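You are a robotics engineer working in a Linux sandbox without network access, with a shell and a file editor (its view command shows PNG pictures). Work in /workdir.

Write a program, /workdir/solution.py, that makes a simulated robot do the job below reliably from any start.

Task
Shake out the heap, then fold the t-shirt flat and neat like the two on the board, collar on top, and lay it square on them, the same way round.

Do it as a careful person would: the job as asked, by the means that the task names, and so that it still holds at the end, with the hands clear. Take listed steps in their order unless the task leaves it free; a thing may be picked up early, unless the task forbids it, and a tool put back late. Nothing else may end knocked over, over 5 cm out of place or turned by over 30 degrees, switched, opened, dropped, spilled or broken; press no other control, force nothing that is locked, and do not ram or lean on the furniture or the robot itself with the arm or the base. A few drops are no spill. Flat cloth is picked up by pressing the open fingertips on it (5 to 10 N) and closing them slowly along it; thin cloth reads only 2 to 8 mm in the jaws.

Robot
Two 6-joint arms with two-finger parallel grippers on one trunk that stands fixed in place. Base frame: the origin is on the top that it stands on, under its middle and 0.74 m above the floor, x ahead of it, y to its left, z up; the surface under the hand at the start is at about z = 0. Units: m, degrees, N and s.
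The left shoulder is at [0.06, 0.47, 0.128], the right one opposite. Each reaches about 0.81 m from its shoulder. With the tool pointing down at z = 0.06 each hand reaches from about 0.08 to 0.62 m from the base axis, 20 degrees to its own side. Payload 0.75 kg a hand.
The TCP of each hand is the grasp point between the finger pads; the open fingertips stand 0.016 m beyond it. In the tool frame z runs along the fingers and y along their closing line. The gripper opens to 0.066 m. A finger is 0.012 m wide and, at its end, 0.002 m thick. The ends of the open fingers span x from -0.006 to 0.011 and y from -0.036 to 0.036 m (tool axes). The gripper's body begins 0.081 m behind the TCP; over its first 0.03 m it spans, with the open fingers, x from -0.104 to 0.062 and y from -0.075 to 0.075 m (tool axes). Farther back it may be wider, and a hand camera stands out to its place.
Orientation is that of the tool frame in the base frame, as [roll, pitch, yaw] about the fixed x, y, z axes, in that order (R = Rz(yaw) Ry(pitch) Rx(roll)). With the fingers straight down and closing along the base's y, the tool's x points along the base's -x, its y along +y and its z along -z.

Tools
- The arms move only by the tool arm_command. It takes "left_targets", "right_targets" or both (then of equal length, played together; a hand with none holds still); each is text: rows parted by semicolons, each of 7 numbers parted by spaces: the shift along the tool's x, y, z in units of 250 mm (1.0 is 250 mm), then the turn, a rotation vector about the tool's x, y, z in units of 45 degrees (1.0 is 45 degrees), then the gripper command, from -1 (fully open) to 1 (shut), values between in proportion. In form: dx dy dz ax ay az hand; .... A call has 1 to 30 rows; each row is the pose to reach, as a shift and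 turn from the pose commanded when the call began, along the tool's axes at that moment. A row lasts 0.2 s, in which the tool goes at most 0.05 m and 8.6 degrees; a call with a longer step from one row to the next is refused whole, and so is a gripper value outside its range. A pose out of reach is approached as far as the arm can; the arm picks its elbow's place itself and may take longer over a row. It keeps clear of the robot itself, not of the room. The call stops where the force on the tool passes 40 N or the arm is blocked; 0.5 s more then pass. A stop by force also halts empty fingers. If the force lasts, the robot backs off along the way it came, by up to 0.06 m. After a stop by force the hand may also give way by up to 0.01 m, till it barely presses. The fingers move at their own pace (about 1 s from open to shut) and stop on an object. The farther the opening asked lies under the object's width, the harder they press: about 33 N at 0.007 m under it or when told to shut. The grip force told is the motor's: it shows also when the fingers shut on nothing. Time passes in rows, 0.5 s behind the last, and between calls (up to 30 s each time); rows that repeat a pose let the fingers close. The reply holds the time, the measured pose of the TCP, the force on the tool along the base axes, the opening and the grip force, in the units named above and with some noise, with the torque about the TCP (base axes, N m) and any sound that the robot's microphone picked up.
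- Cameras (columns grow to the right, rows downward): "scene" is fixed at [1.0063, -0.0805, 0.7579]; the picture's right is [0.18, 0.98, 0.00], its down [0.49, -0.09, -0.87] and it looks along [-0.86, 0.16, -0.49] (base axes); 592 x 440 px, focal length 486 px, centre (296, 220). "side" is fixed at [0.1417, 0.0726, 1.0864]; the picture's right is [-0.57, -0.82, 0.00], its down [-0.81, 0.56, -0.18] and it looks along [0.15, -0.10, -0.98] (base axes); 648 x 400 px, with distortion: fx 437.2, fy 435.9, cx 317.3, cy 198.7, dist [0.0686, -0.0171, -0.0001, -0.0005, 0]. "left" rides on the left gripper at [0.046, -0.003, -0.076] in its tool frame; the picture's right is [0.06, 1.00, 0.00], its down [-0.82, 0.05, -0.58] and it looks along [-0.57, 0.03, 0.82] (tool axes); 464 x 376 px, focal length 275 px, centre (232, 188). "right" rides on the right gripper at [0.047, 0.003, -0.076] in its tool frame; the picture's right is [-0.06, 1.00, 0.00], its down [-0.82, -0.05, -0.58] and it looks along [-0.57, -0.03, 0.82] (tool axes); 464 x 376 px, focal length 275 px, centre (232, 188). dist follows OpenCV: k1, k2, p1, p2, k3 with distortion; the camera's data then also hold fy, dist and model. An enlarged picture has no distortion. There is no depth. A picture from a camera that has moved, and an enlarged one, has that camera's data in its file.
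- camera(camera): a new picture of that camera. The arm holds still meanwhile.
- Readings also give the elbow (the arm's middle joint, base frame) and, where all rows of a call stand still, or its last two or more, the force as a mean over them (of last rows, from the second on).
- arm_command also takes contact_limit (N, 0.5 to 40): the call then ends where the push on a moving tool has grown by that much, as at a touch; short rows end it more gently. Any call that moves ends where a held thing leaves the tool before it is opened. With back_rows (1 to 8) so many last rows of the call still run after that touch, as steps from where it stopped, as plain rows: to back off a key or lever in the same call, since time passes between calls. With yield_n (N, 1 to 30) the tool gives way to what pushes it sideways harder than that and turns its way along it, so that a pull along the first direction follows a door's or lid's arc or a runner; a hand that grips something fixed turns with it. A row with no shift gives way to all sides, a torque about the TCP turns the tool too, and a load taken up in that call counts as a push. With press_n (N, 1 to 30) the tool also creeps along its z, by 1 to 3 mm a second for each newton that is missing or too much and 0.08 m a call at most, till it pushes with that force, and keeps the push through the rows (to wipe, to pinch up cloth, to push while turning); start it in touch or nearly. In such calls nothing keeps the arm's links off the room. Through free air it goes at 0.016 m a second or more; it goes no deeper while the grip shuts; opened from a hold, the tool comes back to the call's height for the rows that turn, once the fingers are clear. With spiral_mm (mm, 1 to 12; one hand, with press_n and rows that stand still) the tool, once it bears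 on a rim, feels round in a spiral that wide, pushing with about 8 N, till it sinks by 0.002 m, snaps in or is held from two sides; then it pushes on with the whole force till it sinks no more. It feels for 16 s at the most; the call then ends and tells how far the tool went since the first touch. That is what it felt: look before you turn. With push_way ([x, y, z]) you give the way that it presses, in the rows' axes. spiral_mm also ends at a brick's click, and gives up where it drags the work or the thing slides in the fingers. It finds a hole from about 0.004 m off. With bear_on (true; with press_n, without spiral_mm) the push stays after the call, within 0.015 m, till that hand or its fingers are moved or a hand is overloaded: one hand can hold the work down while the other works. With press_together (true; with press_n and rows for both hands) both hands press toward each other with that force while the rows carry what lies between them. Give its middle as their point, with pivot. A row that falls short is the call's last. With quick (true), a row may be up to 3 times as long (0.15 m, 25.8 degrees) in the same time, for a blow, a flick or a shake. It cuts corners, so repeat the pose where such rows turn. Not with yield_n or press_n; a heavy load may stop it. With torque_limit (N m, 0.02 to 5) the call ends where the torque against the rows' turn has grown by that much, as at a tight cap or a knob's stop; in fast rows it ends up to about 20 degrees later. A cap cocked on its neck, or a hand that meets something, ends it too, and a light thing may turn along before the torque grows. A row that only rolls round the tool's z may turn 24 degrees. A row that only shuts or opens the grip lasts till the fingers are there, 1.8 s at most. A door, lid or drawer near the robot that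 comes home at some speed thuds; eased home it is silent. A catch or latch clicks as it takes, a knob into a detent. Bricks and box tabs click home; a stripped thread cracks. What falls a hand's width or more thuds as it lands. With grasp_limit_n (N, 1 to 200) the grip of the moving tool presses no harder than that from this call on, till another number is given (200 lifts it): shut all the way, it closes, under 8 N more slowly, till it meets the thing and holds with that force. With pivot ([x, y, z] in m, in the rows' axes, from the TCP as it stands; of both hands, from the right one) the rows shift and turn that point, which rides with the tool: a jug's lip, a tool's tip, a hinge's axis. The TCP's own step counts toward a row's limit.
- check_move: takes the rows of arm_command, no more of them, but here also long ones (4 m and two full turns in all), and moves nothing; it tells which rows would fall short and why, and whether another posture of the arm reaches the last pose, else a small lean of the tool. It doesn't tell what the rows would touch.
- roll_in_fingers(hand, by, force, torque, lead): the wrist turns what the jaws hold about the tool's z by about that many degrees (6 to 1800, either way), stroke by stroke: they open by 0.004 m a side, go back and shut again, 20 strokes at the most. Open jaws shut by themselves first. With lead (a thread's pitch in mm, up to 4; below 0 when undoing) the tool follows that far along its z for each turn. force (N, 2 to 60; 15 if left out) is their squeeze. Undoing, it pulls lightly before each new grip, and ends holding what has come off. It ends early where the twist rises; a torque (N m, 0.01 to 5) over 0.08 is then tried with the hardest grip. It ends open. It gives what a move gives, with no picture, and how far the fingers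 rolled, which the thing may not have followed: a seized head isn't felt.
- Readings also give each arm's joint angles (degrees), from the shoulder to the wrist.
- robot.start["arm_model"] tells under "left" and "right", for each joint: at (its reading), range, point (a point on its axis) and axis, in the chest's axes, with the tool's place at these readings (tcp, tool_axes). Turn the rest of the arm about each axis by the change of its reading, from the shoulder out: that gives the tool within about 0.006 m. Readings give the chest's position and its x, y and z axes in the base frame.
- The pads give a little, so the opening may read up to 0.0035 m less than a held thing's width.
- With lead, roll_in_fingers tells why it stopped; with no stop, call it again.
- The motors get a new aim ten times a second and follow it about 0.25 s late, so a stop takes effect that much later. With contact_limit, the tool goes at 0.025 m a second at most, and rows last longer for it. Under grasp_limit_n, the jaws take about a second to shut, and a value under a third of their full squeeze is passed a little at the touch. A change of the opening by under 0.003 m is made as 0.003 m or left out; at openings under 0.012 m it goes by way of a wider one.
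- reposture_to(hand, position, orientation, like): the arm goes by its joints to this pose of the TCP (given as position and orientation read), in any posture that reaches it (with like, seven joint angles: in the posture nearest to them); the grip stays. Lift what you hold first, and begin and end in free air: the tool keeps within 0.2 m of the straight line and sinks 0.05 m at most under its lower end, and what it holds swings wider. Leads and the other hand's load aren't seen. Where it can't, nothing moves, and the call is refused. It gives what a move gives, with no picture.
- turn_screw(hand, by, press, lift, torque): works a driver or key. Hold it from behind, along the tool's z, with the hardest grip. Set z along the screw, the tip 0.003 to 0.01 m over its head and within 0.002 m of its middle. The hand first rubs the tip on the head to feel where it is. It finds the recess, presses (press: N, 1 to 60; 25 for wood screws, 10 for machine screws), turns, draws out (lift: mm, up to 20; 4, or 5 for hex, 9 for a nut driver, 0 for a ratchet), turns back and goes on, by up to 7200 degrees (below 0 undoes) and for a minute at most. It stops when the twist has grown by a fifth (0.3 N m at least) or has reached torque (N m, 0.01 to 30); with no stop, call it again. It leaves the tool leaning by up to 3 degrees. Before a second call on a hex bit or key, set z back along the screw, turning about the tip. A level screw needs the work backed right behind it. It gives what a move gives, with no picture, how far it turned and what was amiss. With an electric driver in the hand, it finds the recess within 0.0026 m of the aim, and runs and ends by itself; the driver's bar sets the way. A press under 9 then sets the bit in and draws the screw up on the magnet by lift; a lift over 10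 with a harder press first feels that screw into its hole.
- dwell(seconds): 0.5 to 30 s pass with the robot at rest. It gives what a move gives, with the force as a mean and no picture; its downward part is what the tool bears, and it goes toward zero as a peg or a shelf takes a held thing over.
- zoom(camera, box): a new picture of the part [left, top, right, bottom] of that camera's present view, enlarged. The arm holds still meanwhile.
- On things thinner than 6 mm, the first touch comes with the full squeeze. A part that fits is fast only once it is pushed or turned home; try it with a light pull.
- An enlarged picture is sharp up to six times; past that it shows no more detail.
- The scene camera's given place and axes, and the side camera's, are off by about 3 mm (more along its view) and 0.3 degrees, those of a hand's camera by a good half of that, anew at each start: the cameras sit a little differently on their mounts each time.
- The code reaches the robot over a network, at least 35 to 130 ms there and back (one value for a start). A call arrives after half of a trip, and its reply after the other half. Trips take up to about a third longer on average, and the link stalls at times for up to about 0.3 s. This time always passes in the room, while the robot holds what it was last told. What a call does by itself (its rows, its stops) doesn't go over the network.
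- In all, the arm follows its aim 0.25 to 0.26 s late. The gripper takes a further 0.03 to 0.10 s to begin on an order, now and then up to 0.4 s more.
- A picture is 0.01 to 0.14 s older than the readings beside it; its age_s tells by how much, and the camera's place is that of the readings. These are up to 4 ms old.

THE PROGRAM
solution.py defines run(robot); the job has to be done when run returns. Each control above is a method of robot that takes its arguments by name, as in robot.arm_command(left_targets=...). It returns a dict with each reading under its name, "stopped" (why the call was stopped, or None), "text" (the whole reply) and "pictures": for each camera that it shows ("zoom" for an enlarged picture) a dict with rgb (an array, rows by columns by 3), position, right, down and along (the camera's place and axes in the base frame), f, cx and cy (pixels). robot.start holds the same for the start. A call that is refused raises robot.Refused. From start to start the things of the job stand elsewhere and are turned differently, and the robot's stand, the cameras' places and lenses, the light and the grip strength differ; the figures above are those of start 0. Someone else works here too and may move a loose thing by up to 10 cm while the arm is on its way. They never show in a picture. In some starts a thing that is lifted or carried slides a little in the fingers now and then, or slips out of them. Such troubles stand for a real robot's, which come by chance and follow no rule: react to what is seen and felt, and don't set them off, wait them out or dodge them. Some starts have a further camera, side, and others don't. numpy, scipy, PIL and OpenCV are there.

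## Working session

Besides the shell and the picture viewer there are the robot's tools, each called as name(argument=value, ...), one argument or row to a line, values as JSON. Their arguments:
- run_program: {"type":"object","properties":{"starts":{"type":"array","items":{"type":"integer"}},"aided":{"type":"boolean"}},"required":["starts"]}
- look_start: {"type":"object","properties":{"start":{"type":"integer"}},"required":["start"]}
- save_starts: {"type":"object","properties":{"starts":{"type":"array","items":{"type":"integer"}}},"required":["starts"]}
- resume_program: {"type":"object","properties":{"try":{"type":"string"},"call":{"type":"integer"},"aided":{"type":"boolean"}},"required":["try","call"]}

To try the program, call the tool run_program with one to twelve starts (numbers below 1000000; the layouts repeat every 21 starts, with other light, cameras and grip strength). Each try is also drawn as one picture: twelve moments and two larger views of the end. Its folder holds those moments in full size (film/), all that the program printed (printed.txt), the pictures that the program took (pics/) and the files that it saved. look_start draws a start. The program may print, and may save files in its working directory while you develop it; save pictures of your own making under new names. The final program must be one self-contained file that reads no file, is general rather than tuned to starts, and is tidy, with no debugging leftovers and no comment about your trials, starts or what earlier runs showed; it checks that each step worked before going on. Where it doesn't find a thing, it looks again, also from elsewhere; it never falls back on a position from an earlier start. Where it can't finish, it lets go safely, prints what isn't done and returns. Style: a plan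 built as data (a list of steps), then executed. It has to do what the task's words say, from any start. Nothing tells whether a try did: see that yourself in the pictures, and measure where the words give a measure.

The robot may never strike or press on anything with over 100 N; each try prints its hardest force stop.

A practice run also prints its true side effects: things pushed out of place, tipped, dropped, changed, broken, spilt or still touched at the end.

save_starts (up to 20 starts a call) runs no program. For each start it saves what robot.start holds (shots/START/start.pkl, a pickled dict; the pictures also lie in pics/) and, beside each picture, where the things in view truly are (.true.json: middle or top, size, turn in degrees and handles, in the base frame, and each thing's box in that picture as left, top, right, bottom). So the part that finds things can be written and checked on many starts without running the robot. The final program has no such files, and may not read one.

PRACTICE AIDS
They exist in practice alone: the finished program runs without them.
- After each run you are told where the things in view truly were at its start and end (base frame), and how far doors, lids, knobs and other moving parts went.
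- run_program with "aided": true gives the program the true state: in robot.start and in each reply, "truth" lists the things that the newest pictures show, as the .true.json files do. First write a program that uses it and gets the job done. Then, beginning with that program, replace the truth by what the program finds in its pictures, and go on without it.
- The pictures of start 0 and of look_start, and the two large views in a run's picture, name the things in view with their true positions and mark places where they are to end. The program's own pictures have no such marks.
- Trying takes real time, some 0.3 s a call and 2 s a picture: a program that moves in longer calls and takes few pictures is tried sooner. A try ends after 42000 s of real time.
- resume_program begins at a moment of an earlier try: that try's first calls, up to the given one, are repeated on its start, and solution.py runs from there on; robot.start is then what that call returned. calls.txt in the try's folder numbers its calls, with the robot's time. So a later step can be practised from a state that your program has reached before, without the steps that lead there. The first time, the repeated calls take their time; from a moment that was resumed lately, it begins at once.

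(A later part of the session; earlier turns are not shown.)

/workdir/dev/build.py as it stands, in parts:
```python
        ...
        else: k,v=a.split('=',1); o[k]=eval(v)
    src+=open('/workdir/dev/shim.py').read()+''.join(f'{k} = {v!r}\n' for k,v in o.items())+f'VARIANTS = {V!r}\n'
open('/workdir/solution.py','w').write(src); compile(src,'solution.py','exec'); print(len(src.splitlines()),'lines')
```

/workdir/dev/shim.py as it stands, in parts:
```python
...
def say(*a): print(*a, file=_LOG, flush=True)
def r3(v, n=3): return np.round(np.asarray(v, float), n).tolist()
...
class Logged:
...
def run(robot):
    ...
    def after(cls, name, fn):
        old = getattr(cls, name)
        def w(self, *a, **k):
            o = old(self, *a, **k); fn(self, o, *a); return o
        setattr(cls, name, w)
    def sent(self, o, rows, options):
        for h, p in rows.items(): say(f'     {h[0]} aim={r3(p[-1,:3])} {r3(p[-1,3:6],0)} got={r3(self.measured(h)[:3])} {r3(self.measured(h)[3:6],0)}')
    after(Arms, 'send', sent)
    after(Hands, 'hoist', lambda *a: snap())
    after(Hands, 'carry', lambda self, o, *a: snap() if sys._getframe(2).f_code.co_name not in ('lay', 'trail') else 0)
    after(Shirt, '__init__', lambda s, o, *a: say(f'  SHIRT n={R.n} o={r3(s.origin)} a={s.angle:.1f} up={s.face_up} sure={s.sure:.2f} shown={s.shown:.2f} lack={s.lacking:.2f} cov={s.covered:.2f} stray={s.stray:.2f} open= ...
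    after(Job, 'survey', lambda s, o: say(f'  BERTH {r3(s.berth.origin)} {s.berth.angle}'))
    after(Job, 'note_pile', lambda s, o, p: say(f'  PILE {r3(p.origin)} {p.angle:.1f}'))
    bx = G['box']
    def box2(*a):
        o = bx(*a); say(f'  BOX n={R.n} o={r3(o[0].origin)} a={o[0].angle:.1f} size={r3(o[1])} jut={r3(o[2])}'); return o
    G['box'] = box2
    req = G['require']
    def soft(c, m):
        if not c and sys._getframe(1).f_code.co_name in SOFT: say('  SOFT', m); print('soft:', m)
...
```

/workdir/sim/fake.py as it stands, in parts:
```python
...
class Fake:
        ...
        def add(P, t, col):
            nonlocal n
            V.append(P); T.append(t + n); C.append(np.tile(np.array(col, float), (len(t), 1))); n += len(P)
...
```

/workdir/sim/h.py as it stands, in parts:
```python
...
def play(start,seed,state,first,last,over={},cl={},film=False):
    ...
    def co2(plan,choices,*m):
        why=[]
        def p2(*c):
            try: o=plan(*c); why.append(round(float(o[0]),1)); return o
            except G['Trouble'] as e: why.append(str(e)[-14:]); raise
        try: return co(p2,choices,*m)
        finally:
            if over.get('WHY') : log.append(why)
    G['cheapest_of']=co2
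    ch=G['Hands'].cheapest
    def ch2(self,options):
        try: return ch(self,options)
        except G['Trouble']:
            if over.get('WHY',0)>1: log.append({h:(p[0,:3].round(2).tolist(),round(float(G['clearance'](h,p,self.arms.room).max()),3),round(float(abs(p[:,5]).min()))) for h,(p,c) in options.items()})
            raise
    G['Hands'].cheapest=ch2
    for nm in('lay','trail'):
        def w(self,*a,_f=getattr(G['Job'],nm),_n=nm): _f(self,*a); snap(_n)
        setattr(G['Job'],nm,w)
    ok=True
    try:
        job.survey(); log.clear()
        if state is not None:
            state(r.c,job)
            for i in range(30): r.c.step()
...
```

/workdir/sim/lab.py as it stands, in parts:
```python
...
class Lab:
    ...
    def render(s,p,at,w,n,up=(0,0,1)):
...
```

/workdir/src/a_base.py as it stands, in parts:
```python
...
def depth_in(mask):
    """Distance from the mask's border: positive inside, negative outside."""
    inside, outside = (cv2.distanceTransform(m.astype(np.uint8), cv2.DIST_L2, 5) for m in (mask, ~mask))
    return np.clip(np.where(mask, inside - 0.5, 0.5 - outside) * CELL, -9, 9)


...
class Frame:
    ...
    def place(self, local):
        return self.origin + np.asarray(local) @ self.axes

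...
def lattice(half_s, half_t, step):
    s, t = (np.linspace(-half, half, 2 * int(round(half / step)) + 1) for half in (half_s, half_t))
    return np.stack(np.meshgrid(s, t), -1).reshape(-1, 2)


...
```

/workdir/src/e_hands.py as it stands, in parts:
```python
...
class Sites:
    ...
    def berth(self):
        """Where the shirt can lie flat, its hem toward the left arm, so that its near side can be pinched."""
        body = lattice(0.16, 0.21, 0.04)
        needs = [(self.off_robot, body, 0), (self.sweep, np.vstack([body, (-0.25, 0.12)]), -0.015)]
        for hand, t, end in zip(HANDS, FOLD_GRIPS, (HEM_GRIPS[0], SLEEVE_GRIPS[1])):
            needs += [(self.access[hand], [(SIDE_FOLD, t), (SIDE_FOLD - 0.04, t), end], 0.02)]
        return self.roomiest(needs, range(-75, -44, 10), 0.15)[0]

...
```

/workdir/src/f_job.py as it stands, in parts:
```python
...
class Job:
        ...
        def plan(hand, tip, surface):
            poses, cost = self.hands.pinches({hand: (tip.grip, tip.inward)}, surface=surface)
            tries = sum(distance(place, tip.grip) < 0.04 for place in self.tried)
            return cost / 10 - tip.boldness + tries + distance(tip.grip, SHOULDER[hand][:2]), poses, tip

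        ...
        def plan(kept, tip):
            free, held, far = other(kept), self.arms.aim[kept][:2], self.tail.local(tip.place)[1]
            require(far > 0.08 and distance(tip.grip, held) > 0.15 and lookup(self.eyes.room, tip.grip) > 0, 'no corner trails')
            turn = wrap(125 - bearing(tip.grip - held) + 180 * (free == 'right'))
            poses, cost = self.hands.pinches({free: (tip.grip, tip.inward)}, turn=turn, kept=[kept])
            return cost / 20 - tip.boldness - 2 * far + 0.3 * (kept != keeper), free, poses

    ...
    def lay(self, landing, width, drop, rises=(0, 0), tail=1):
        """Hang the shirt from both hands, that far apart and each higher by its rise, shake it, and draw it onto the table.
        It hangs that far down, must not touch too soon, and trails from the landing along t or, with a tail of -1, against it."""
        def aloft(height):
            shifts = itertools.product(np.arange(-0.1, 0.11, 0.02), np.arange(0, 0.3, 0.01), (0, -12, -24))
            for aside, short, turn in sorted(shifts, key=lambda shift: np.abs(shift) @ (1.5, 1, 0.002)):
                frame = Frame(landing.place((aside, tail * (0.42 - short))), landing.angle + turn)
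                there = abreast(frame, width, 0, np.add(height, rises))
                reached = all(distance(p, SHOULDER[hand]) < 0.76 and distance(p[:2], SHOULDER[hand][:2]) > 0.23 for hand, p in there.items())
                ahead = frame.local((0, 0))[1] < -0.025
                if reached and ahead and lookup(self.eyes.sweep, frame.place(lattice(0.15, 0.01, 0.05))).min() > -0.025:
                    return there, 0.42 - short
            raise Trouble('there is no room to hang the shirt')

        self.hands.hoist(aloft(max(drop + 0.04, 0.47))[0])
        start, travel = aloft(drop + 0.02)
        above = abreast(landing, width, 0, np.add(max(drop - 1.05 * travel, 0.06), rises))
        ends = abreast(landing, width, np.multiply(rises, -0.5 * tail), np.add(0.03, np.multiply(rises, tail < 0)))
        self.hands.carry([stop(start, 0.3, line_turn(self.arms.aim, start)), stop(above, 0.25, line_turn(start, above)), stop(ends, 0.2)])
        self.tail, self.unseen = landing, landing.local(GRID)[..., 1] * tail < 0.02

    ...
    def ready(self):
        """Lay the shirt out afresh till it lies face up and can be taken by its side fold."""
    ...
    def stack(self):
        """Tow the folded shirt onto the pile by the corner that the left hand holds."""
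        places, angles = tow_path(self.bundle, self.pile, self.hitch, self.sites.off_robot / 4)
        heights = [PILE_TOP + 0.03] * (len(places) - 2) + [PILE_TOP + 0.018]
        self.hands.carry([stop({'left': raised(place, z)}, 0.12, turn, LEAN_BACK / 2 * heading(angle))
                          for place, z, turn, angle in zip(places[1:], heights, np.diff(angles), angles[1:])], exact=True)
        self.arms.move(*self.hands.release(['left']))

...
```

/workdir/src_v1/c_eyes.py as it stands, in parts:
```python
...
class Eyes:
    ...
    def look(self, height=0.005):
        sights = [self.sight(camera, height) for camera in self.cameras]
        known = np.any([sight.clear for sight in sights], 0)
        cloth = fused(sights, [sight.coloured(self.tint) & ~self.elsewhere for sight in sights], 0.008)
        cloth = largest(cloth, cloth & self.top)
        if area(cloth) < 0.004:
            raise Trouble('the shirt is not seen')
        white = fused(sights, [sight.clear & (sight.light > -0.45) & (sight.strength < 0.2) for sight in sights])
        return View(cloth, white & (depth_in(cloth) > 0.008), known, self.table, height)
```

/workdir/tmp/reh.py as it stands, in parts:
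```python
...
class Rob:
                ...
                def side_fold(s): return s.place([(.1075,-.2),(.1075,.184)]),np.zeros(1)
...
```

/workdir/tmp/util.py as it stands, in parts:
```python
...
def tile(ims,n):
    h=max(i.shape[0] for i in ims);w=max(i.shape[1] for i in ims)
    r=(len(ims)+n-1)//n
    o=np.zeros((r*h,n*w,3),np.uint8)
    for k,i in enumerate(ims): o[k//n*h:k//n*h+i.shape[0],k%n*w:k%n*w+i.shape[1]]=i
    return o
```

```bash
cd /workdir/tmp; cat sites2.py; cat util.py | head -30
```

```text
import sys,pickle,time; sys.path[:0]=['/workdir/sim']
from h import build,tile
import numpy as np,cv2
from util import ortho
G=build(); ims=[]
class Rob:
    def __init__(s,n): s.start=pickle.load(open(f"/workdir/shots/{n}/start.pkl",'rb'))
    def camera(s,camera): return s.start
for n in map(int,sys.argv[1:]):
    r=Rob(n); e=G['Eyes'](r,G['Arms'](r)); e.survey(); S=G['Sites'](e); px=300; w=.9; c=(.13,.08)
    o=lambda k:ortho(r.start['pictures'][k],c[0]-w/2,c[0]+w/2,c[1]-w/2,c[1]+w/2,w/px,0)[:px,:px]
    a=o('side'); im=np.where(a.sum(2,keepdims=True)>0,a,o('scene')).copy(); P=lambda p:(np.array([c[1]-p[...,1],c[0]-p[...,0]]).T*px/w+px/2).astype('i4')
    cv2.polylines(im,[P(G['outline'](e.table))],True,(255,255,0),1)
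    R=np.array([(-1,-1),(1,-1),(1,1),(-1,1)])
    for side,col in((-1,(0,255,0)),(1,(0,120,0))): cv2.polylines(im,[P(S.strip('right',side).place(R*(.1075,.22)))],True,col,1)
    cv2.polylines(im,[P(S.dock().place(R*(.1075,.12)+(0,.12)))],True,(0,0,255),1)
    f=S.berth('right')
    for sg in(-1,1): cv2.polylines(im,[P(f.place(G[k]*(sg,1))) for k in('BODY','SLEEVE')],False,(255,0,0),1)
    cv2.putText(im,str(n),(2,14),0,.5,(255,255,0),1); ims.append(im)
cv2.imwrite('/workdir/tmp/o.png',tile(ims,5)[...,::-1])
import pickle,numpy as np,cv2,json
def project(p,P):
    P=np.asarray(P,float)-np.asarray(p['position'])
    z=P@np.asarray(p['along']); x=P@np.asarray(p['right'])/z; y=P@np.asarray(p['down'])/z
    if p.get('dist') is not None:
        k1,k2,p1,p2,k3=p['dist']; r=x*x+y*y; s=1+k1*r+k2*r*r+k3*r**3
        bad=r>1.5
        x,y=x*s+2*p1*x*y+p2*(r+2*x*x), y*s+p1*(r+2*y*y)+2*p2*x*y
        z=np.where(bad,-1,z)
    u=p['f']*x+p['cx']; v=p.get('fy',p['f'])*y+p['cy']
    return np.where(z>0,u,-1e4),np.where(z>0,v,-1e4)
def ortho(p,x0=-0.7,x1=0.8,y0=-0.75,y1=0.85,res=0.003,z=0.0):
    xs=np.arange(x1,x0,-res); ys=np.arange(y1,y0,-res)
    X,Y=np.meshgrid(xs,ys,indexing='ij')
    u,v=project(p,np.stack([X,Y,np.full_like(X,z)],-1))
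    return cv2.remap(p['rgb'],(u-.5).astype(np.float32),(v-.5).astype(np.float32),cv2.INTER_LINEAR)
def load(s): return pickle.load(open(f'/workdir/shots/{s}/start.pkl','rb'))
def tile(ims,n):
    h=max(i.shape[0] for i in ims);w=max(i.shape[1] for i in ims)
    r=(len(ims)+n-1)//n
    o=np.zeros((r*h,n*w,3),np.uint8)
    for k,i in enumerate(ims): o[k//n*h:k//n*h+i.shape[0],k%n*w:k%n*w+i.shape[1]]=i
    return o
```

```bash
cd /workdir/tmp; sed -i "s/    for side,col in((-1,(0,255,0)),(1,(0,120,0))): cv2.polylines(im,\[P(S.strip('right',side).place(R\*(.1075,.22)))\],True,col,1)/    cv2.polylines(im,[P(S.strip().place(R*(.1075,.22)))],True,(0,255,0),1)/; s/S.berth('right')/S.berth()/" sites2.py; python sites2.py 0 1 2 6 10 13 15 18 19 20 && echo ok
```

```text
ok
```

View /workdir/tmp/o.png

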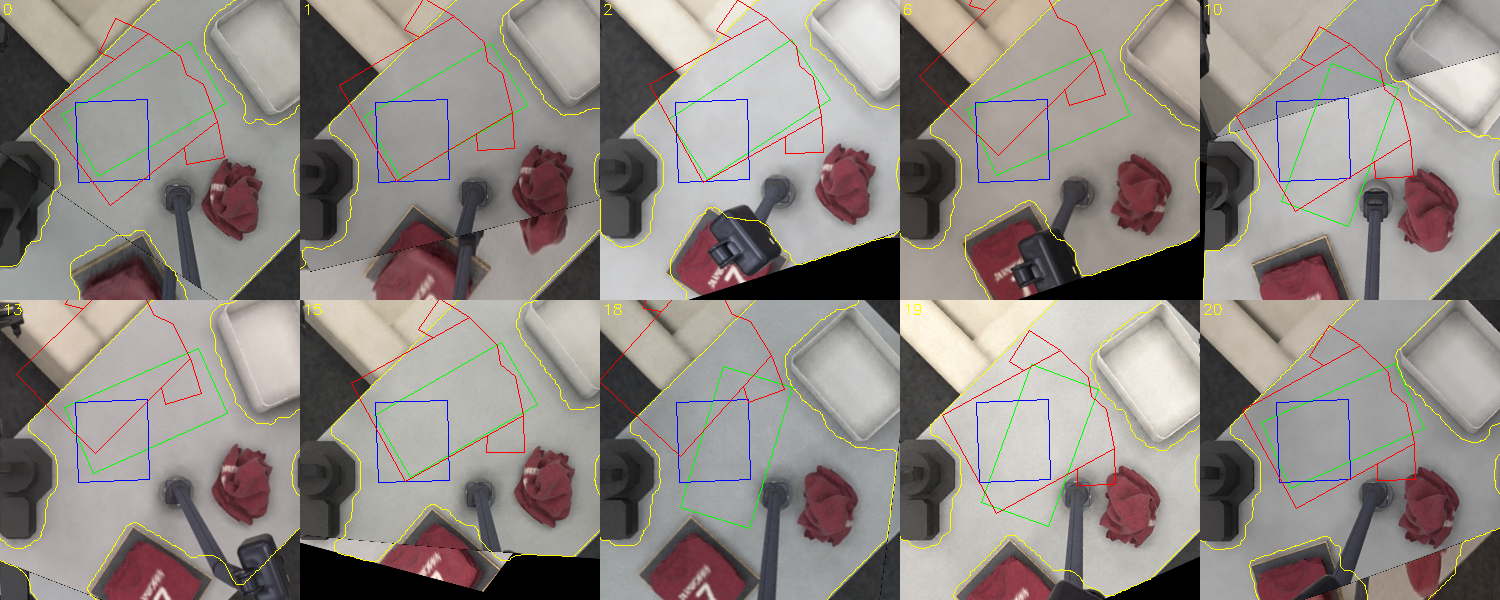

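```bash
cd /workdir; python - <<'E'
s=open('src/e_hands.py').read()
s=s.replace("needs = [(self.off_robot, body, 0), (self.sweep, np.vstack([body, (-0.25, 0.12)]), -0.015)]","needs = [(self.off_robot, body, 0), (self.sweep, np.vstack([body, (-0.25, 0.12)]), -0.015), (2 * self.room, lattice(0.125, 0.2, 0.04), 0.03)]")
open('src/e_hands.py','w').write(s)
E
cd tmp; python reh.py | cut -c1-150;  python sites2.py 0 1 2 6 10 13 15 18 19 12
```

```text
0 ok -8r:[fold_across, park][0.04 0.09 0.17][ 5  0 19] a9 54s | ok -8r:[fold_across, park][0.04 0.09 0.17][ 5  0 19] a9 55s
1 ok -8r:[fold_across, park][0.04 0.09 0.17][ 5  0 19] a1 55s | ok -8r:[fold_across, park][0.04 0.09 0.17][ 5  0 19] a1 54s
2 ok -8r:[fold_across, park][0.04 0.09 0.17][ 5  0 19] a-0 53s | ok -8r:[fold_across, park][0.04 0.09 0.17][ 5  0 19] a-0 54s
3 ok -8r:[fold_across, park][0.04 0.09 0.17][ 5  0 19] a4 54s | ok -8r:[fold_across, park][0.04 0.09 0.17][ 5  0 19] a4 54s
4 ok -6r:[fold_across, park][0.04 0.09 0.17][ 5  0 20] a-0 55s | ok -6r:[fold_across, park][0.04 0.09 0.17][ 5  0 20] a-0 55s
5 ok -8l:[one, stack][-0.4   0.19  0.17][  0   6 -88] a-0 53s | ok -8l:[one, stack][-0.4   0.19  0.17][  0   6 -88] a-0 54s
6 ok -1l:[one, stack][-0.41  0.19  0.11][ -5   2 -94] a8 56s | ok -1l:[one, stack][-0.41  0.19  0.11][ -5   2 -94] a8 55s
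7 ok -7l:[one, stack][-0.46  0.21  0.17][ 10   4 -80] a0 54s | ok -7l:[one, stack][-0.46  0.21  0.17][ 10   4 -80] a0 55s
8 ok -2l:[lay, carry][0.21 0.36 0.05][8 0 3] a8 53s | ok 4 a8 54s
9 ok -2r:[fold_across, park][0.04 0.09 0.06][15  0  0] a-0 55s | ok -2r:[fold_across, park][0.04 0.09 0.06][15  0  0] a-0 55s
10 ok -5l:[look, park][-0.08  0.1   0.17][  0   0 -90] a7 55s | ok -5l:[look, park][-0.08  0.1   0.17][  0   0 -90] a7 55s
11 ok -1r:[fold_across, park][0.04 0.09 0.06][15  0  0] a10 55s | ok -1r:[fold_across, park][0.04 0.09 0.06][15  0  0] a10 55s
12 ok -9l:[lay, carry][0.21 0.39 0.05][ -7   0 -32] a-0 55s | ok -8r:[fold_across, park][0.04 0.09 0.17][ 5  0 20] a-0 54s
13 ok -8r:[fold_across, park][0.04 0.09 0.17][ 5  0 20] a5 55s | ok -8r:[fold_across, park][0.04 0.09 0.17][ 5  0 20] a5 56s
14 ok 2 a-0 53s | ok 2 a-0 54s
15 ok -5l:[lay, carry][0.29 0.29 0.05][ 0  0 45] a13 53s | ok 5 a13 54s
16 ok -6r:[fold_across, park][0.04 0.09 0.17][ 5  0 20] a-7 54s | ok -6r:[fold_across, park][0.04 0.09 0.17][ 5  0 20] a-7 54s
17 ok -1r:[fold_across, pinch][0.1  0.04 0.15][-9 -2 13] a-0 55s | ok -1r:[fold_across, pinch][0.1  0.04 0.15][-9 -2 13] a-0 55s
18 FAIL berth the hands lay/carry/route l[0.22 0.39 0.03] -0/57 r6 r[0.42 0.13 0.12] 45/59 r7 | ok -5l:[look, park][-0.08  0.09  0.17][  0   0 -93] a0
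19 ok -0r:[look, park][ 0.29 -0.04  0.06][  5   0 -97] a0 57s | ok -0r:[look, park][ 0.29 -0.04  0.06][  5   0 -97] a0 56s
20 ok -2r:[fold_across, park][0.04 0.09 0.06][15  0  0] a5 56s | ok -2r:[fold_across, park][0.04 0.09 0.06][15  0  0] a5 56s
```

View /workdir/tmp/o.png

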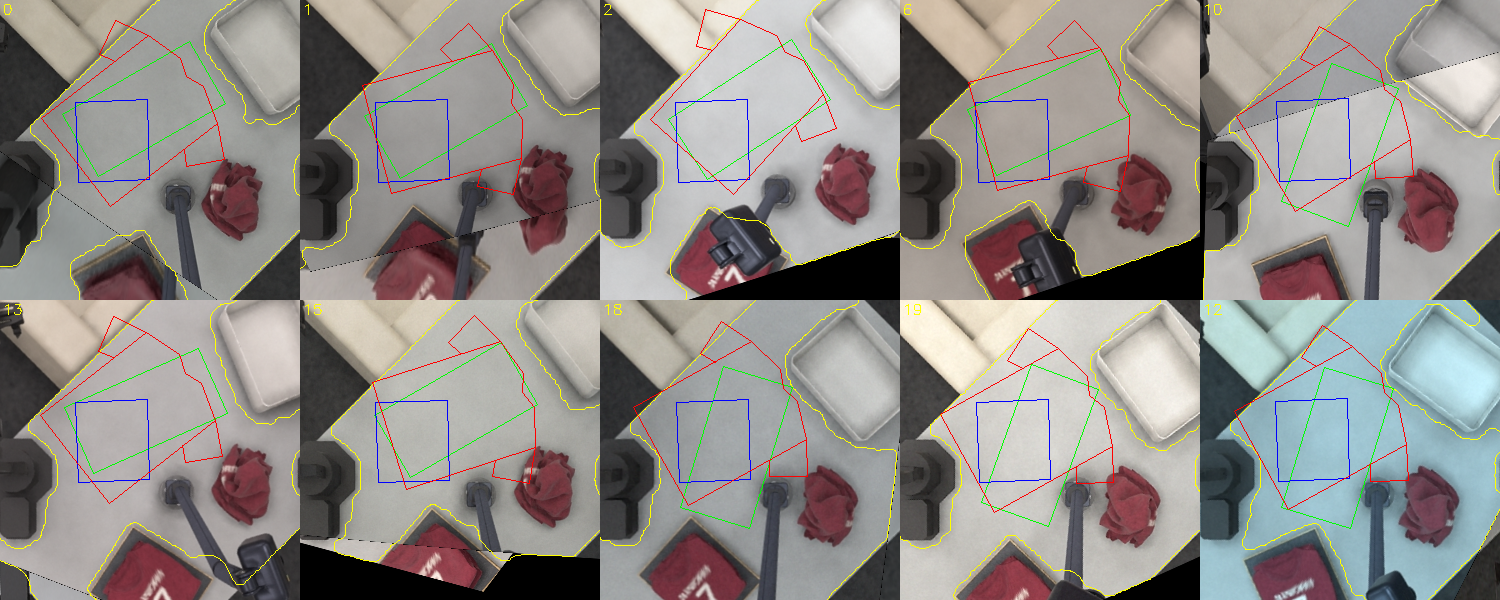

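```bash
sleep 5
```

```text
(no output)
```

```bash
cd /workdir; python - <<'E'
s=open('src/f_job.py').read()
s=s.replace("np.add(0.03, np.multiply(rises, tail < 0)))","0.03 + np.add(rises, 0.025) * (tail < 0))")
open('src/f_job.py','w').write(s)
s=open('dev/shim.py').read()
s=s.replace(" sure={s.sure:.2f}","")
s=s.replace("say(f'  BERTH {r3(s.berth.origin)} {s.berth.angle}'))","say('  SITES', *[f'{r3(f.origin)} {f.angle}' for f in (s.berth, s.strip, s.dock)]))\n    after(Shirt, 'side_fold', lambda s, o: say(f'  FLAWS {r3(o[1], 2)} at {r3(o[0])}'))\n    co = G['cheapest_of']\n    def co2(plan, choices, *m):\n        why = []\n        def p2(*c):\n            tag = ','.join(str(getattr(a, '__name__', a)) for a in c if not isinstance(a, Tip))\n            try: o = plan(*c); why.append((round(float(o[0]), 1), tag)); return o\n            except Trouble as e: why.append((999, tag + ' ' + str(e)[-12:])); raise\n        try: return co(p2, choices, *m)\n        finally: say('  CHOICE', sys._getframe(1).f_code.co_name, sorted(why)[:6])\n    G['cheapest_of'] = co2")
s=s.replace("'co2'))","'co2', 'p2'))")
open('dev/shim.py','w').write(s)
E
cd sim; time python h.py 3 6 flat 0:0 1:1 2:2 3:3 4:4 6:5 10:6 12:7 ghost=2 | cut -c1-420
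```

```text
0:0 t=33 awake=20 calls=25 wall=4 ['TROUBLE the shirt does not lie open @fold_sides:191/ready:180/soft:22/require:10'] [(18.5, 'JOINT JUMP right [62. 12. 83. -9. 73. 31.] [ 61.  43.  36. -10.  86.  34.]')]
1:1 t=32 awake=19 calls=25 wall=4 ['TROUBLE the shirt does not lie open @fold_sides:191/ready:180/soft:22/require:10'] []
2:2 t=4 awake=2 calls=8 wall=2 ['TROUBLE a move fell short @fold_sides:191/ready:184/pinch:72/move:180/send:208'] [(3.1, "SHORT ('right', 'the arm is stretched') row 6/9 [0.44 0.01 0.17] [ 0.28  0.12 -0.95]")]
3:3 t=50 awake=34 calls=35 wall=6 ['TROUBLE the shirt does not lie open @fold_sides:191/ready:180/soft:22/require:10'] []
4:4 t=35 awake=20 calls=26 wall=4 ['TROUBLE the shirt does not lie open @fold_sides:191/ready:180/soft:22/require:10'] []
6:5 t=45 awake=34 calls=35 wall=5 ['!the sides are not folded in neatly', 'size [0.169 0.422]', '!the shirt is not folded square', 'size [0.207 0.252]', "{'ok': False, 'edges': [-44, 48, 2, 24], 'size': [0.307, 0.266], 'neck': [-0.076, 0.135], 'up': True, 'fill': np.float64(0.69), 'top': 0.073}"] [(35.5, 'JOINT JUMP right [93. 46. 27. -0. 97. 45.] [86. 17. 73. -0. 82. 38.]')]
10:6 t=46 awake=35 calls=34 wall=6 ['size [0.201 0.428]', '!the shirt is not folded square', 'size [0.304 0.238]', "{'ok': False, 'edges': [-13, 70, 4, 10], 'size': [0.299, 0.25], 'neck': [-0.044, 0.112], 'up': True, 'fill': np.float64(0.78), 'top': 0.081}"] [(23.8, 'JOINT JUMP right [85. 12. 81.  0. 87. 46.] [ 86.  45.  30.   0. 104.  56.]')]
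12:7 t=39 awake=25 calls=33 wall=5 ['!the sides are not folded in neatly', 'size [0.192 0.425]', 'TROUBLE there is no room for the hands @fold_across:207/pinches:66/ch2:36/cheapest:53'] [(4.1, 'JOINT JUMP left [-47.  13.  79.   0.  89.  93.] [-47.  47.  26.   0. 107. 115.]')]
real	0m21.186s
user	0m36.576s
sys	0m0.387s
```

View /workdir/tmp/o.png

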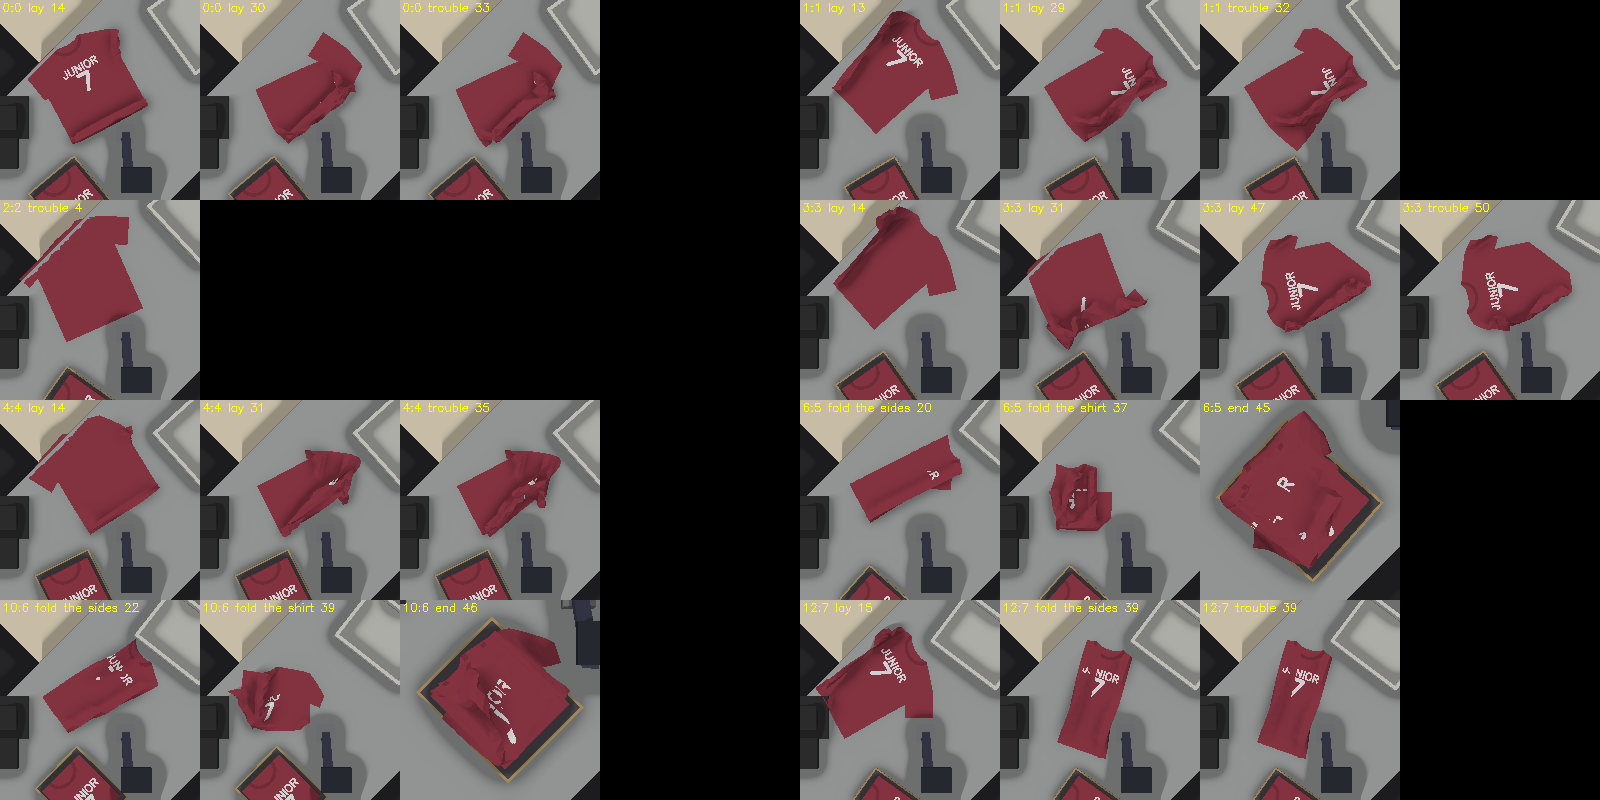

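```bash
cd /workdir/sim; python - <<'E'
s=open('h.py').read()
s=s.replace("    for nm in('lay','trail'):","""    bf=G['Job'].by_fold
    def bf2(self):
        try: return bf(self)
        except G['Trouble'] as e:
            if over.get('WHY') and self.shirt.face_up: log.append(f'fold:{str(e)[-12:]} {self.shirt.side_fold()[1].round(1)}')
            raise
    G['Job'].by_fold=bf2
    for nm in('lay','trail'):""")
s=s.replace("""            if over.get('WHY') : log.append(why)""","""            if over.get('WHY'): log.append([(i,w) for i,w in enumerate(why) if not isinstance(w,str)])""")
open('h.py','w').write(s)
E
python h.py 3 3 flat 0:0 1:1 3:3 4:4 ghost=2 WHY=1 | cut -c1-900
```

```text
0:0 t=33 awake=20 calls=25 wall=5 ['fold:not lie flat [0.3 5.  2.2]', [(24, 37.0), (25, 31.8)], 'fold:not lie flat [ 0.3 -0.  -1.1]', [(12, 17.4), (13, 19.4), (14, 21.9), (15, 21.4), (16, 23.4), (17, 25.9), (18, 8.6), (19, 20.6), (20, 33.0), (21, 12.6), (22, 24.5), (23, 37.0), (24, 35.2)], 'TROUBLE the shirt does not lie open @fold_sides:191/ready:180/soft:22/require:10'] [(18.5, 'JOINT JUMP right [62. 12. 83. -9. 73. 31.] [ 61.  43.  36. -10.  86.  34.]')]
1:1 t=32 awake=19 calls=25 wall=5 [[(3, 27.3), (4, 26.7), (5, 28.0), (9, 18.3), (10, 27.7), (11, 39.0), (12, 1.9), (13, 3.5), (14, 4.5), (15, 5.9), (16, 7.4), (17, 8.4), (18, 22.9), (19, 34.5), (20, 45.5), (21, 26.9), (22, 38.4), (23, 49.4)], 'fold:not lie flat [ 0.3 -1.4  0.6]', [(12, 15.6), (13, 17.6), (14, 19.6), (15, 19.6), (16, 21.6), (17, 23.5), (18, 6.6), (19, 18.6), (20, 30.6), (21, 10.6), (22, 22.5), (23, 34.5)], 'TROUBLE the shirt does not lie open @fold_sides:191/ready:180/soft:22/require:10'] []
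3:3 t=50 awake=34 calls=35 wall=7 ['fold:not lie flat [ 1.2  1.8 -1.5]', [(0, 2.0), (1, 4.1), (2, 6.5), (3, 4.8), (4, 6.9), (5, 9.4), (6, 23.0), (7, 35.1), (8, 47.5), (9, 25.8), (10, 37.9), (11, 50.3), (14, 30.2), (17, 33.9), (20, 40.9), (23, 44.6), (25, 38.2)], 'fold:not lie flat [1.5 4.1 2.3]', [(24, 39.1), (25, 33.1)], 'fold:not lie flat [ 1.6 -1.4 -1.9]', [(12, 17.8), (14, 21.9), (18, 8.9), (20, 33.0), (24, 34.2)], 'TROUBLE the shirt does not lie open @fold_sides:191/ready:180/soft:22/require:10'] []
4:4 t=35 awake=20 calls=26 wall=5 ['fold: would cross [0.3 0.8 0. ]', [(24, 36.6), (25, 31.6)], 'fold:not lie flat [ 0.3 -3.2 -0.8]', [(12, 18.6), (15, 22.6), (18, 9.4), (21, 13.5), (24, 33.9)], 'TROUBLE the shirt does not lie open @fold_sides:191/ready:180/soft:22/require:10'] []
```

```bash
cd /workdir/sim; cat > t4.py <<'E'
import sys
from h import *
import h
ims=[]
def go(start,seed):
    rg=np.random.RandomState(seed)
    def flat(c,job):
        ang=[115,-60,25,205][seed%4]+rg.uniform(-8,8); c.flat([(.2,.12),(.2,.13),(.23,.17),(.2,.15)][seed%4],ang,up=bool(seed//4%2))
        S=type(job).ready.__globals__['Shirt']; G=type(job).ready.__globals__; sf=S.side_fold
        def w(s):
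            o=sf(s); v=job.view; im=np.zeros((480,480,3),'u1'); im[v.bare]=90; im[v.cloth]=(40,40,160); im[v.marks]=255
            P=lambda p:((np.asarray(p)-G['ORIGIN'])/G['CELL'])[...,::-1].astype('i4')
            for sg in(-1,1): cv2.polylines(im,[P(s.place(G[k]*(sg,1))) for k in('BODY','SLEEVE')],False,(0,255,0),1)
            for p in o[0]: cv2.circle(im,tuple(map(int,P(p))),3,(0,255,255),-1)
            im=im[::-1,::-1][10:310,70:370].copy(); cv2.putText(im,str(o[1].round(1)),(2,12),0,.45,(0,255,255),1); ims.append(im); return o
        S.side_fold=w
    play(start,seed,flat,3,3,{},dict(ghost=2))
for a in sys.argv[1:]: go(*map(int,a.split(':')))
cv2.imwrite('/workdir/tmp/o.png',tile(ims,5))
E
python t4.py 1:1 3:3 2:1 4:4
```

```text
(no output)
```

View /workdir/tmp/o.png

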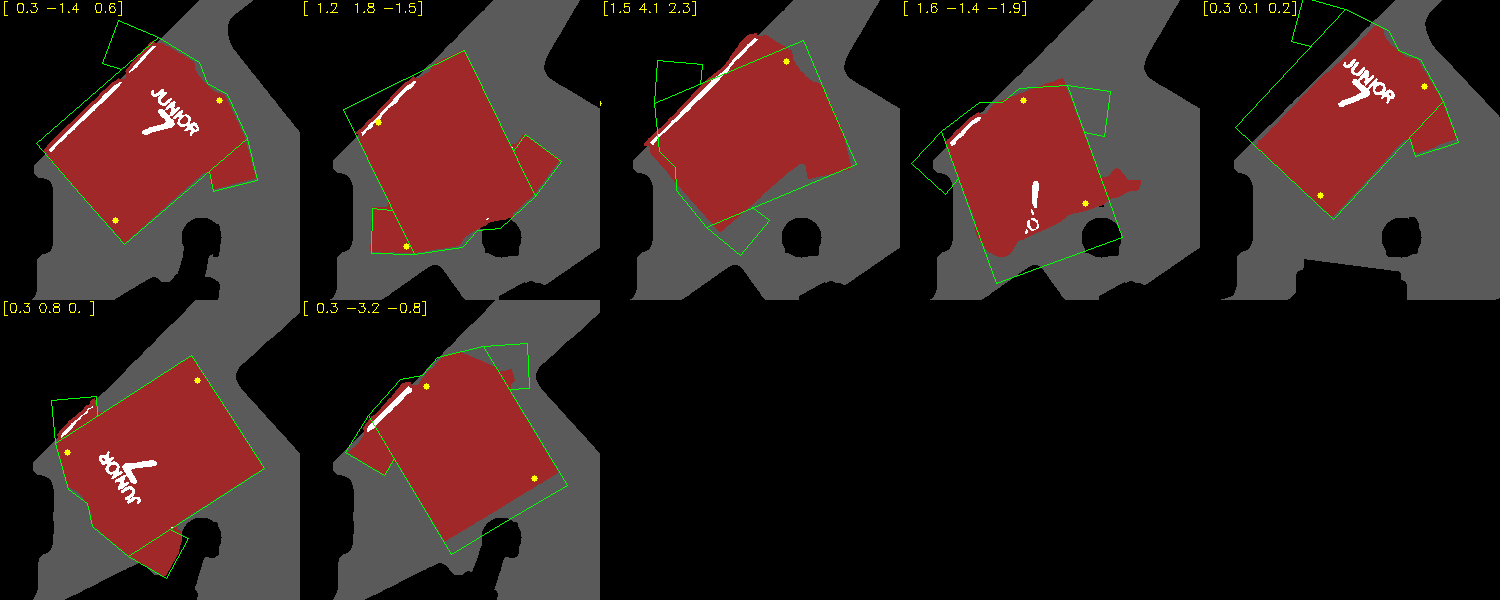

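```bash
cd /workdir; python - <<'E'
s=open('src/c_eyes.py').read()
s=s.replace("white & (depth_in(cloth) > 0.008), known","white & (depth_in(cloth & (self.room > 0.012)) > 0.008), known")
open('src/c_eyes.py','w').write(s)
E
cd sim; python h.py 3 3 flat 0:0 1:1 3:3 4:4 2:2 6:5 10:6 12:7 ghost=2 WHY=0 | cut -c1-300
```

```text
0:0 t=34 awake=22 calls=26 wall=6 ['TROUBLE the shirt does not lie open @fold_sides:191/ready:180/soft:22/require:10'] [(20.1, 'JOINT JUMP left [-80.  13.  82. -15.  86. -70.] [-83.  45.  32. -18. 102. -92.]')]
1:1 t=36 awake=22 calls=29 wall=6 ['!the sides are not folded in neatly', 'size [0.185 0.424]'] []
3:3 t=18 awake=11 calls=16 wall=4 ['TROUBLE the shirt does not lie open @fold_sides:191/ready:180/soft:22/require:10'] []
4:4 t=33 awake=22 calls=25 wall=6 ['TROUBLE the shirt does not lie open @fold_sides:191/ready:180/soft:22/require:10'] []
2:2 t=4 awake=2 calls=8 wall=3 ['TROUBLE a move fell short @fold_sides:191/ready:184/pinch:72/move:180/send:208'] [(3.1, "SHORT ('right', 'the arm is stretched') row 6/9 [0.44 0.01 0.17] [ 0.28  0.12 -0.95]")]
6:5 t=20 awake=13 calls=20 wall=4 ['!the sides are not folded in neatly', 'size [0.166 0.422]'] []
10:6 t=22 awake=15 calls=20 wall=4 ['!the sides are not folded in neatly', 'size [0.188 0.425]'] []
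12:7 t=39 awake=25 calls=31 wall=6 ['!the sides are not folded in neatly', 'size [0.192 0.426]'] [(4.1, 'JOINT JUMP left [-47.  13.  79.   0.  89.  93.] [-47.  47.  26.   0. 107. 115.]')]
```

View /workdir/tmp/o.png

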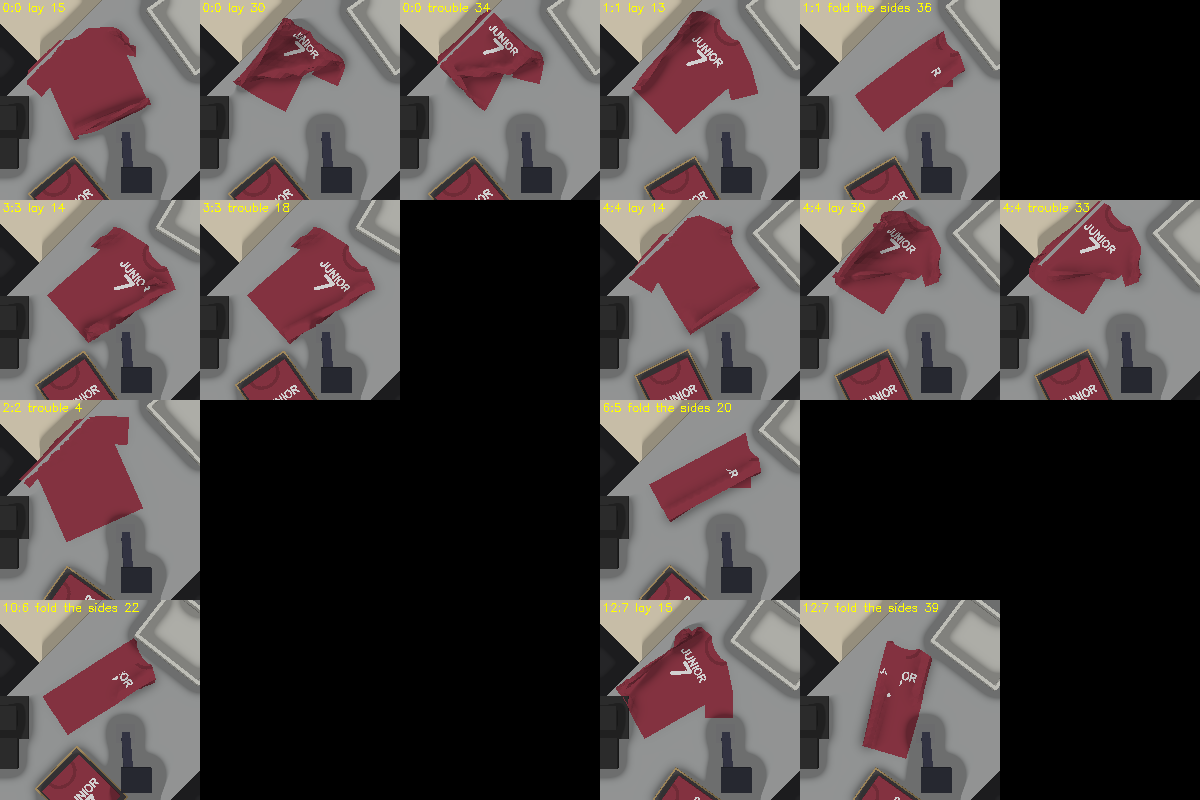

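```bash
cd /workdir/sim; grep -n "film" fake.py | head; python h.py 3 3 flat 0:0 ghost=2 FILM=1 WHY=1 | cut -c1-600; python -c "
import cv2; print(cv2.imread('/workdir/tmp/f.png').shape)"
```

```text
49:    def __init__(s, start, seed=0, state=None, side=True, slip=0.0, film=False, double=False, ghost=0, **kw):
70:        s.t = 0; s.awake = 0; s.calls = 0; s.notes = []; s.A = {}; s.slip = slip; s.film = [] if film else None; s.delay = r.uniform(.04, .13); s.hand_cam = {}
202:            if s.film is not None and s.c.still < 12 and int(s.t / .8) > int((s.t - m * .02) / .8): s.shot()
221:        a = s.render(p, np.stack([ri, np.cross(al, ri), al], 1), 260, 120, 110, 240, 220); cv2.putText(a, '%.1f' % s.t, (2, 12), 0, .4, (255, 255, 0), 1); s.film.append((s.t, a))
0:0 t=34 awake=22 calls=26 wall=6 [[(24, 34.0), (25, 34.8)], [(12, 2.3), (14, 7.1), (15, 5.7), (17, 10.4), (18, 23.5), (20, 48.2), (21, 26.8), (23, 51.6), (24, 32.4)], 'TROUBLE the shirt does not lie open @fold_sides:191/ready:180/soft:22/require:10'] [(20.1, 'JOINT JUMP left [-80.  13.  82. -15.  86. -70.] [-83.  45.  32. -18. 102. -92.]')]
(660, 2160, 3)
```

```bash
cd /workdir/tmp; python -c "
import cv2; a=cv2.imread('f.png'); cv2.imwrite('o.png',cv2.resize(a[220:],None,fx=.8,fy=.8,interpolation=cv2.INTER_AREA))"
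```

```text
(no output)
```

View /workdir/tmp/o.png

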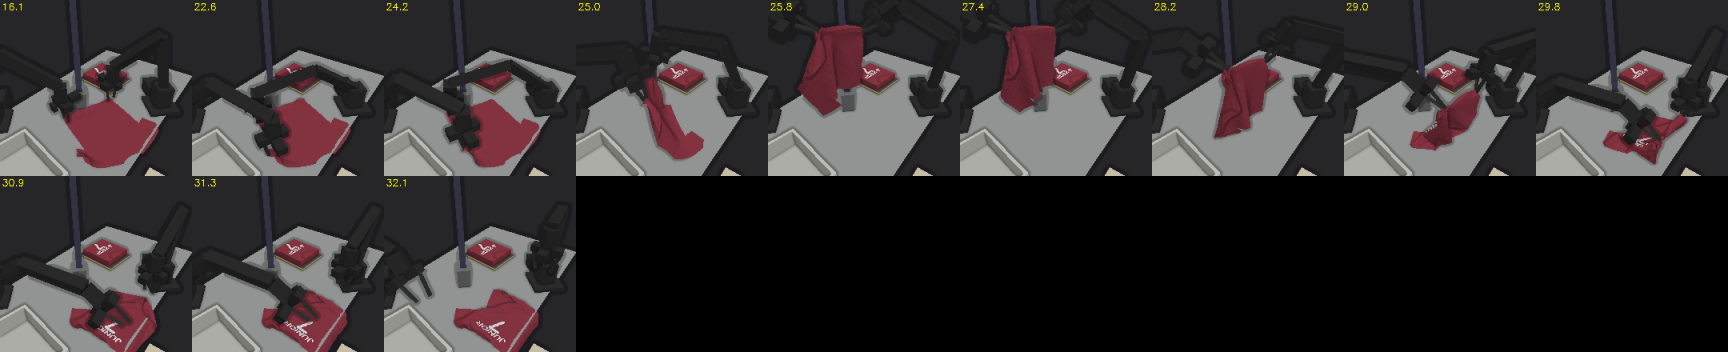

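```bash
cd /workdir/sim; grep -n "def \|held\|pins\|rest" cloth.py | head -50; grep -n "grab\|pinch\|held" fake.py | head
```

```text
5:def mesh(h=0.018, double=True, P=PAT):
8:    def vid(key, p):
12:        def body(i, j):
18:        def slv(sg, i, j):
23:        def quad(a, b, c, d, k):
37:def broad(X:'v',V:'v',T:'i',nt:int,TE:'i',E:'i',own:'i',LO:'v',HI:'v',head:'i',nxt:'i',ent:'i',stamp:'i',CP:'i',cap:int,UV:'v',vm:'v',tau:float,rad:float,cell:float):
112:def narrow(X:'v',V:'v',CP:'i',nc:int,CI:'i',CW:'v',CN:'v',UV:'v',tau:float,th:float,mar:float):
173:def sub(X:'v',P:'v',V:'v',W:'f',n:int,E:'i',EL:'v',ne:int,B:'i',BK:'v',nb:int,CI:'i',CW:'v',CN:'v',nc:int,AI:'i',AV:'v',na:int,TI:'i',TD:'f',ntet:int,
251:# nearest obstacle plane per vertex. boxes: centre, (cos,sin,0), half sizes, (radius of rounding)
253:def obst(X:'v',n:int,O:'v',no:int,GZ:'f',PN:'v',th:float):
283:def v4(a):
286:    def __init__(s, h=0.018, double=True, bend=0.02, mu=0.5, mug=0.5, th=0.0025, shear=0.25, comp=0.05):
305:    def flat(s, c=(0, 0), ang=0, up=True):
308:    def boxes(s, bs):
310:    def step(s, ai=None, target=None, tet=(), T=0.02, dt=0.001, inner=4):
326:def raster(Q:'v',T:'i',nt:int,Z:'f',ID:'i',BA:'v',w:int,h:int):
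74:            s.A[h] = a = dict(cp=p.copy(), cR=R.copy(), p=p.copy(), R=R.copy(), op=.066, want=.066, q=[], off=r.normal(0, .0025, 3), sag=r.normal(0, .002, 3) - [0, 0, .006], att={}, held=False, F=np.zeros(3), layers=0, k=ik(h, p, R)); a['p'] = p + a['sag']
93:        if not (a['held'] and b['held']): return 0
108:            if d > 0 and a['held']: a['held'] = False; att.clear()
109:            if a['held'] and s.slip and P[2] > .1 and s.rng.rand() < s.slip * .02: a['held'] = False; att.clear(); s.warn('SLIP ' + h)
110:            if not a['held']:
120:                    a['held'] = bool(att); a['layers'] = len(att)
127:        c.ghost = s.ghost == 2 or s.ghost and any(a['held'] and (a['p'][2] > .44 or a['cp'][2] - a['p'][2] > .03) for a in s.A.values())
176:        creep = {h: np.zeros(3) for h in rows}; way = {h: s.A[h]['cR'] @ (push_way if push_way is not None else [0, 0, 1]) for h in rows}; F0 = {h: s.A[h]['F'].copy() for h in rows}; held = {h: s.A[h]['held'] for h in rows}
183:                a = s.A[h]; k1 = ik(h, *rows[h][i][:2]); k0 = ik(h, *p0[h]); a['want'] = .033 * (1 - rows[h][i][2]); held[h] &= a['want'] < .001
199:                    if held[h] and not a['held']: stop = 'the held thing left the tool'
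```

```bash
cd /workdir/sim; sed -n '286,292p' cloth.py | cut -c1-200; python - <<'E'
s=open('h.py').read()
s=s.replace("    for nm in('lay','trail'):","""    ho=G['Hands'].hoist
    def ho2(self,places):
        ho(self,places)
        if over.get('HANG_PIC'):
            log.append({h:[r.c.UV[list(a['att'])][:,:2].min(0).round(2).tolist(),r.c.UV[list(a['att'])][:,:2].max(0).round(2).tolist()] for h,a in r.A.items() if a['held']})
            m=(r.A['left']['p']+r.A['right']['p'])/2; d=r.A['left']['p']-r.A['right']['p']; d[2]=0; d/=np.linalg.norm(d); al=np.cross([0,0,1],d); m[2]=.27
            ims.append(r.render(m-al*1.2,np.stack([d*-np.sign(np.cross([0,0,-1],al)@d)*-1,[0,0,-1],al],1),380,100,100,200,200).copy())
    G['Hands'].hoist=ho2
    for nm in('lay','trail'):""")
open('h.py','w').write(s)
E
python h.py 3 3 flat 0:0 4:4 ghost=2 HANG_PIC=1 | cut -c1-700
```

```text
    def __init__(s, h=0.018, double=True, bend=0.02, mu=0.5, mug=0.5, th=0.0025, shear=0.25, comp=0.05):
        s.uv, T, s.tside, s.lay, s.key = mesh(h, double); s.T = np.ascontiguousarray(T, 'i4'); n = s.n = len(s.uv); s.h = h; s.double = double
        s.mu, s.mug, s.th, s.bend = mu, mug, th, bend
        ed = {}
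        for t, tri in enumerate(T):
            for j in range(3): ed.setdefault(tuple(sorted((tri[j], tri[(j + 1) % 3]))), []).append((t, j))
        keys = list(ed); np.random.RandomState(0).shuffle(keys); s.E = np.array(keys, 'i4'); s.TE = -np.ones((len(T), 3), 'i4'); B = []; K = []
0:0 t=34 awake=22 calls=26 wall=5 [{'left': [[0.15000000596046448, 0.019999999552965164], [0.17000000178813934, 0.05000000074505806]], 'right': [[-0.15000000596046448, 0.0], [-0.12999999523162842, 0.03999999910593033]]}, {'left': [[-0.17000000178813934, 0.0], [-0.10999999940395355, 0.03999999910593033]], 'right': [[-0.25999999046325684, 0.2800000011920929], [-0.17000000178813934, 0.3400000035762787]]}, 'TROUBLE the shirt does not lie open @fold_sides:191/ready:180/soft:22/require:10'] [(20.1, 'JOINT JUMP left [-80.  13.  82. -15.  86. -70.] [-83.  45.  32. -18. 102. -92.]')]
4:4 t=33 awake=22 calls=25 wall=5 [{'left': [[0.15000000596046448, 0.0], [0.15000000596046448, 0.03999999910593033]], 'right': [[-0.17000000178813934, 0.0], [-0.15000000596046448, 0.03999999910593033]]}, {'left': [[-0.17000000178813934, 0.019999999552965164], [-0.12999999523162842, 0.05000000074505806]], 'right': [[-0.25999999046325684, 0.3100000023841858], [-0.15000000596046448, 0.36000001430511475]]}, 'TROUBLE the shirt does not lie open @fold_sides:191/ready:180/soft:22/require:10'] []
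```

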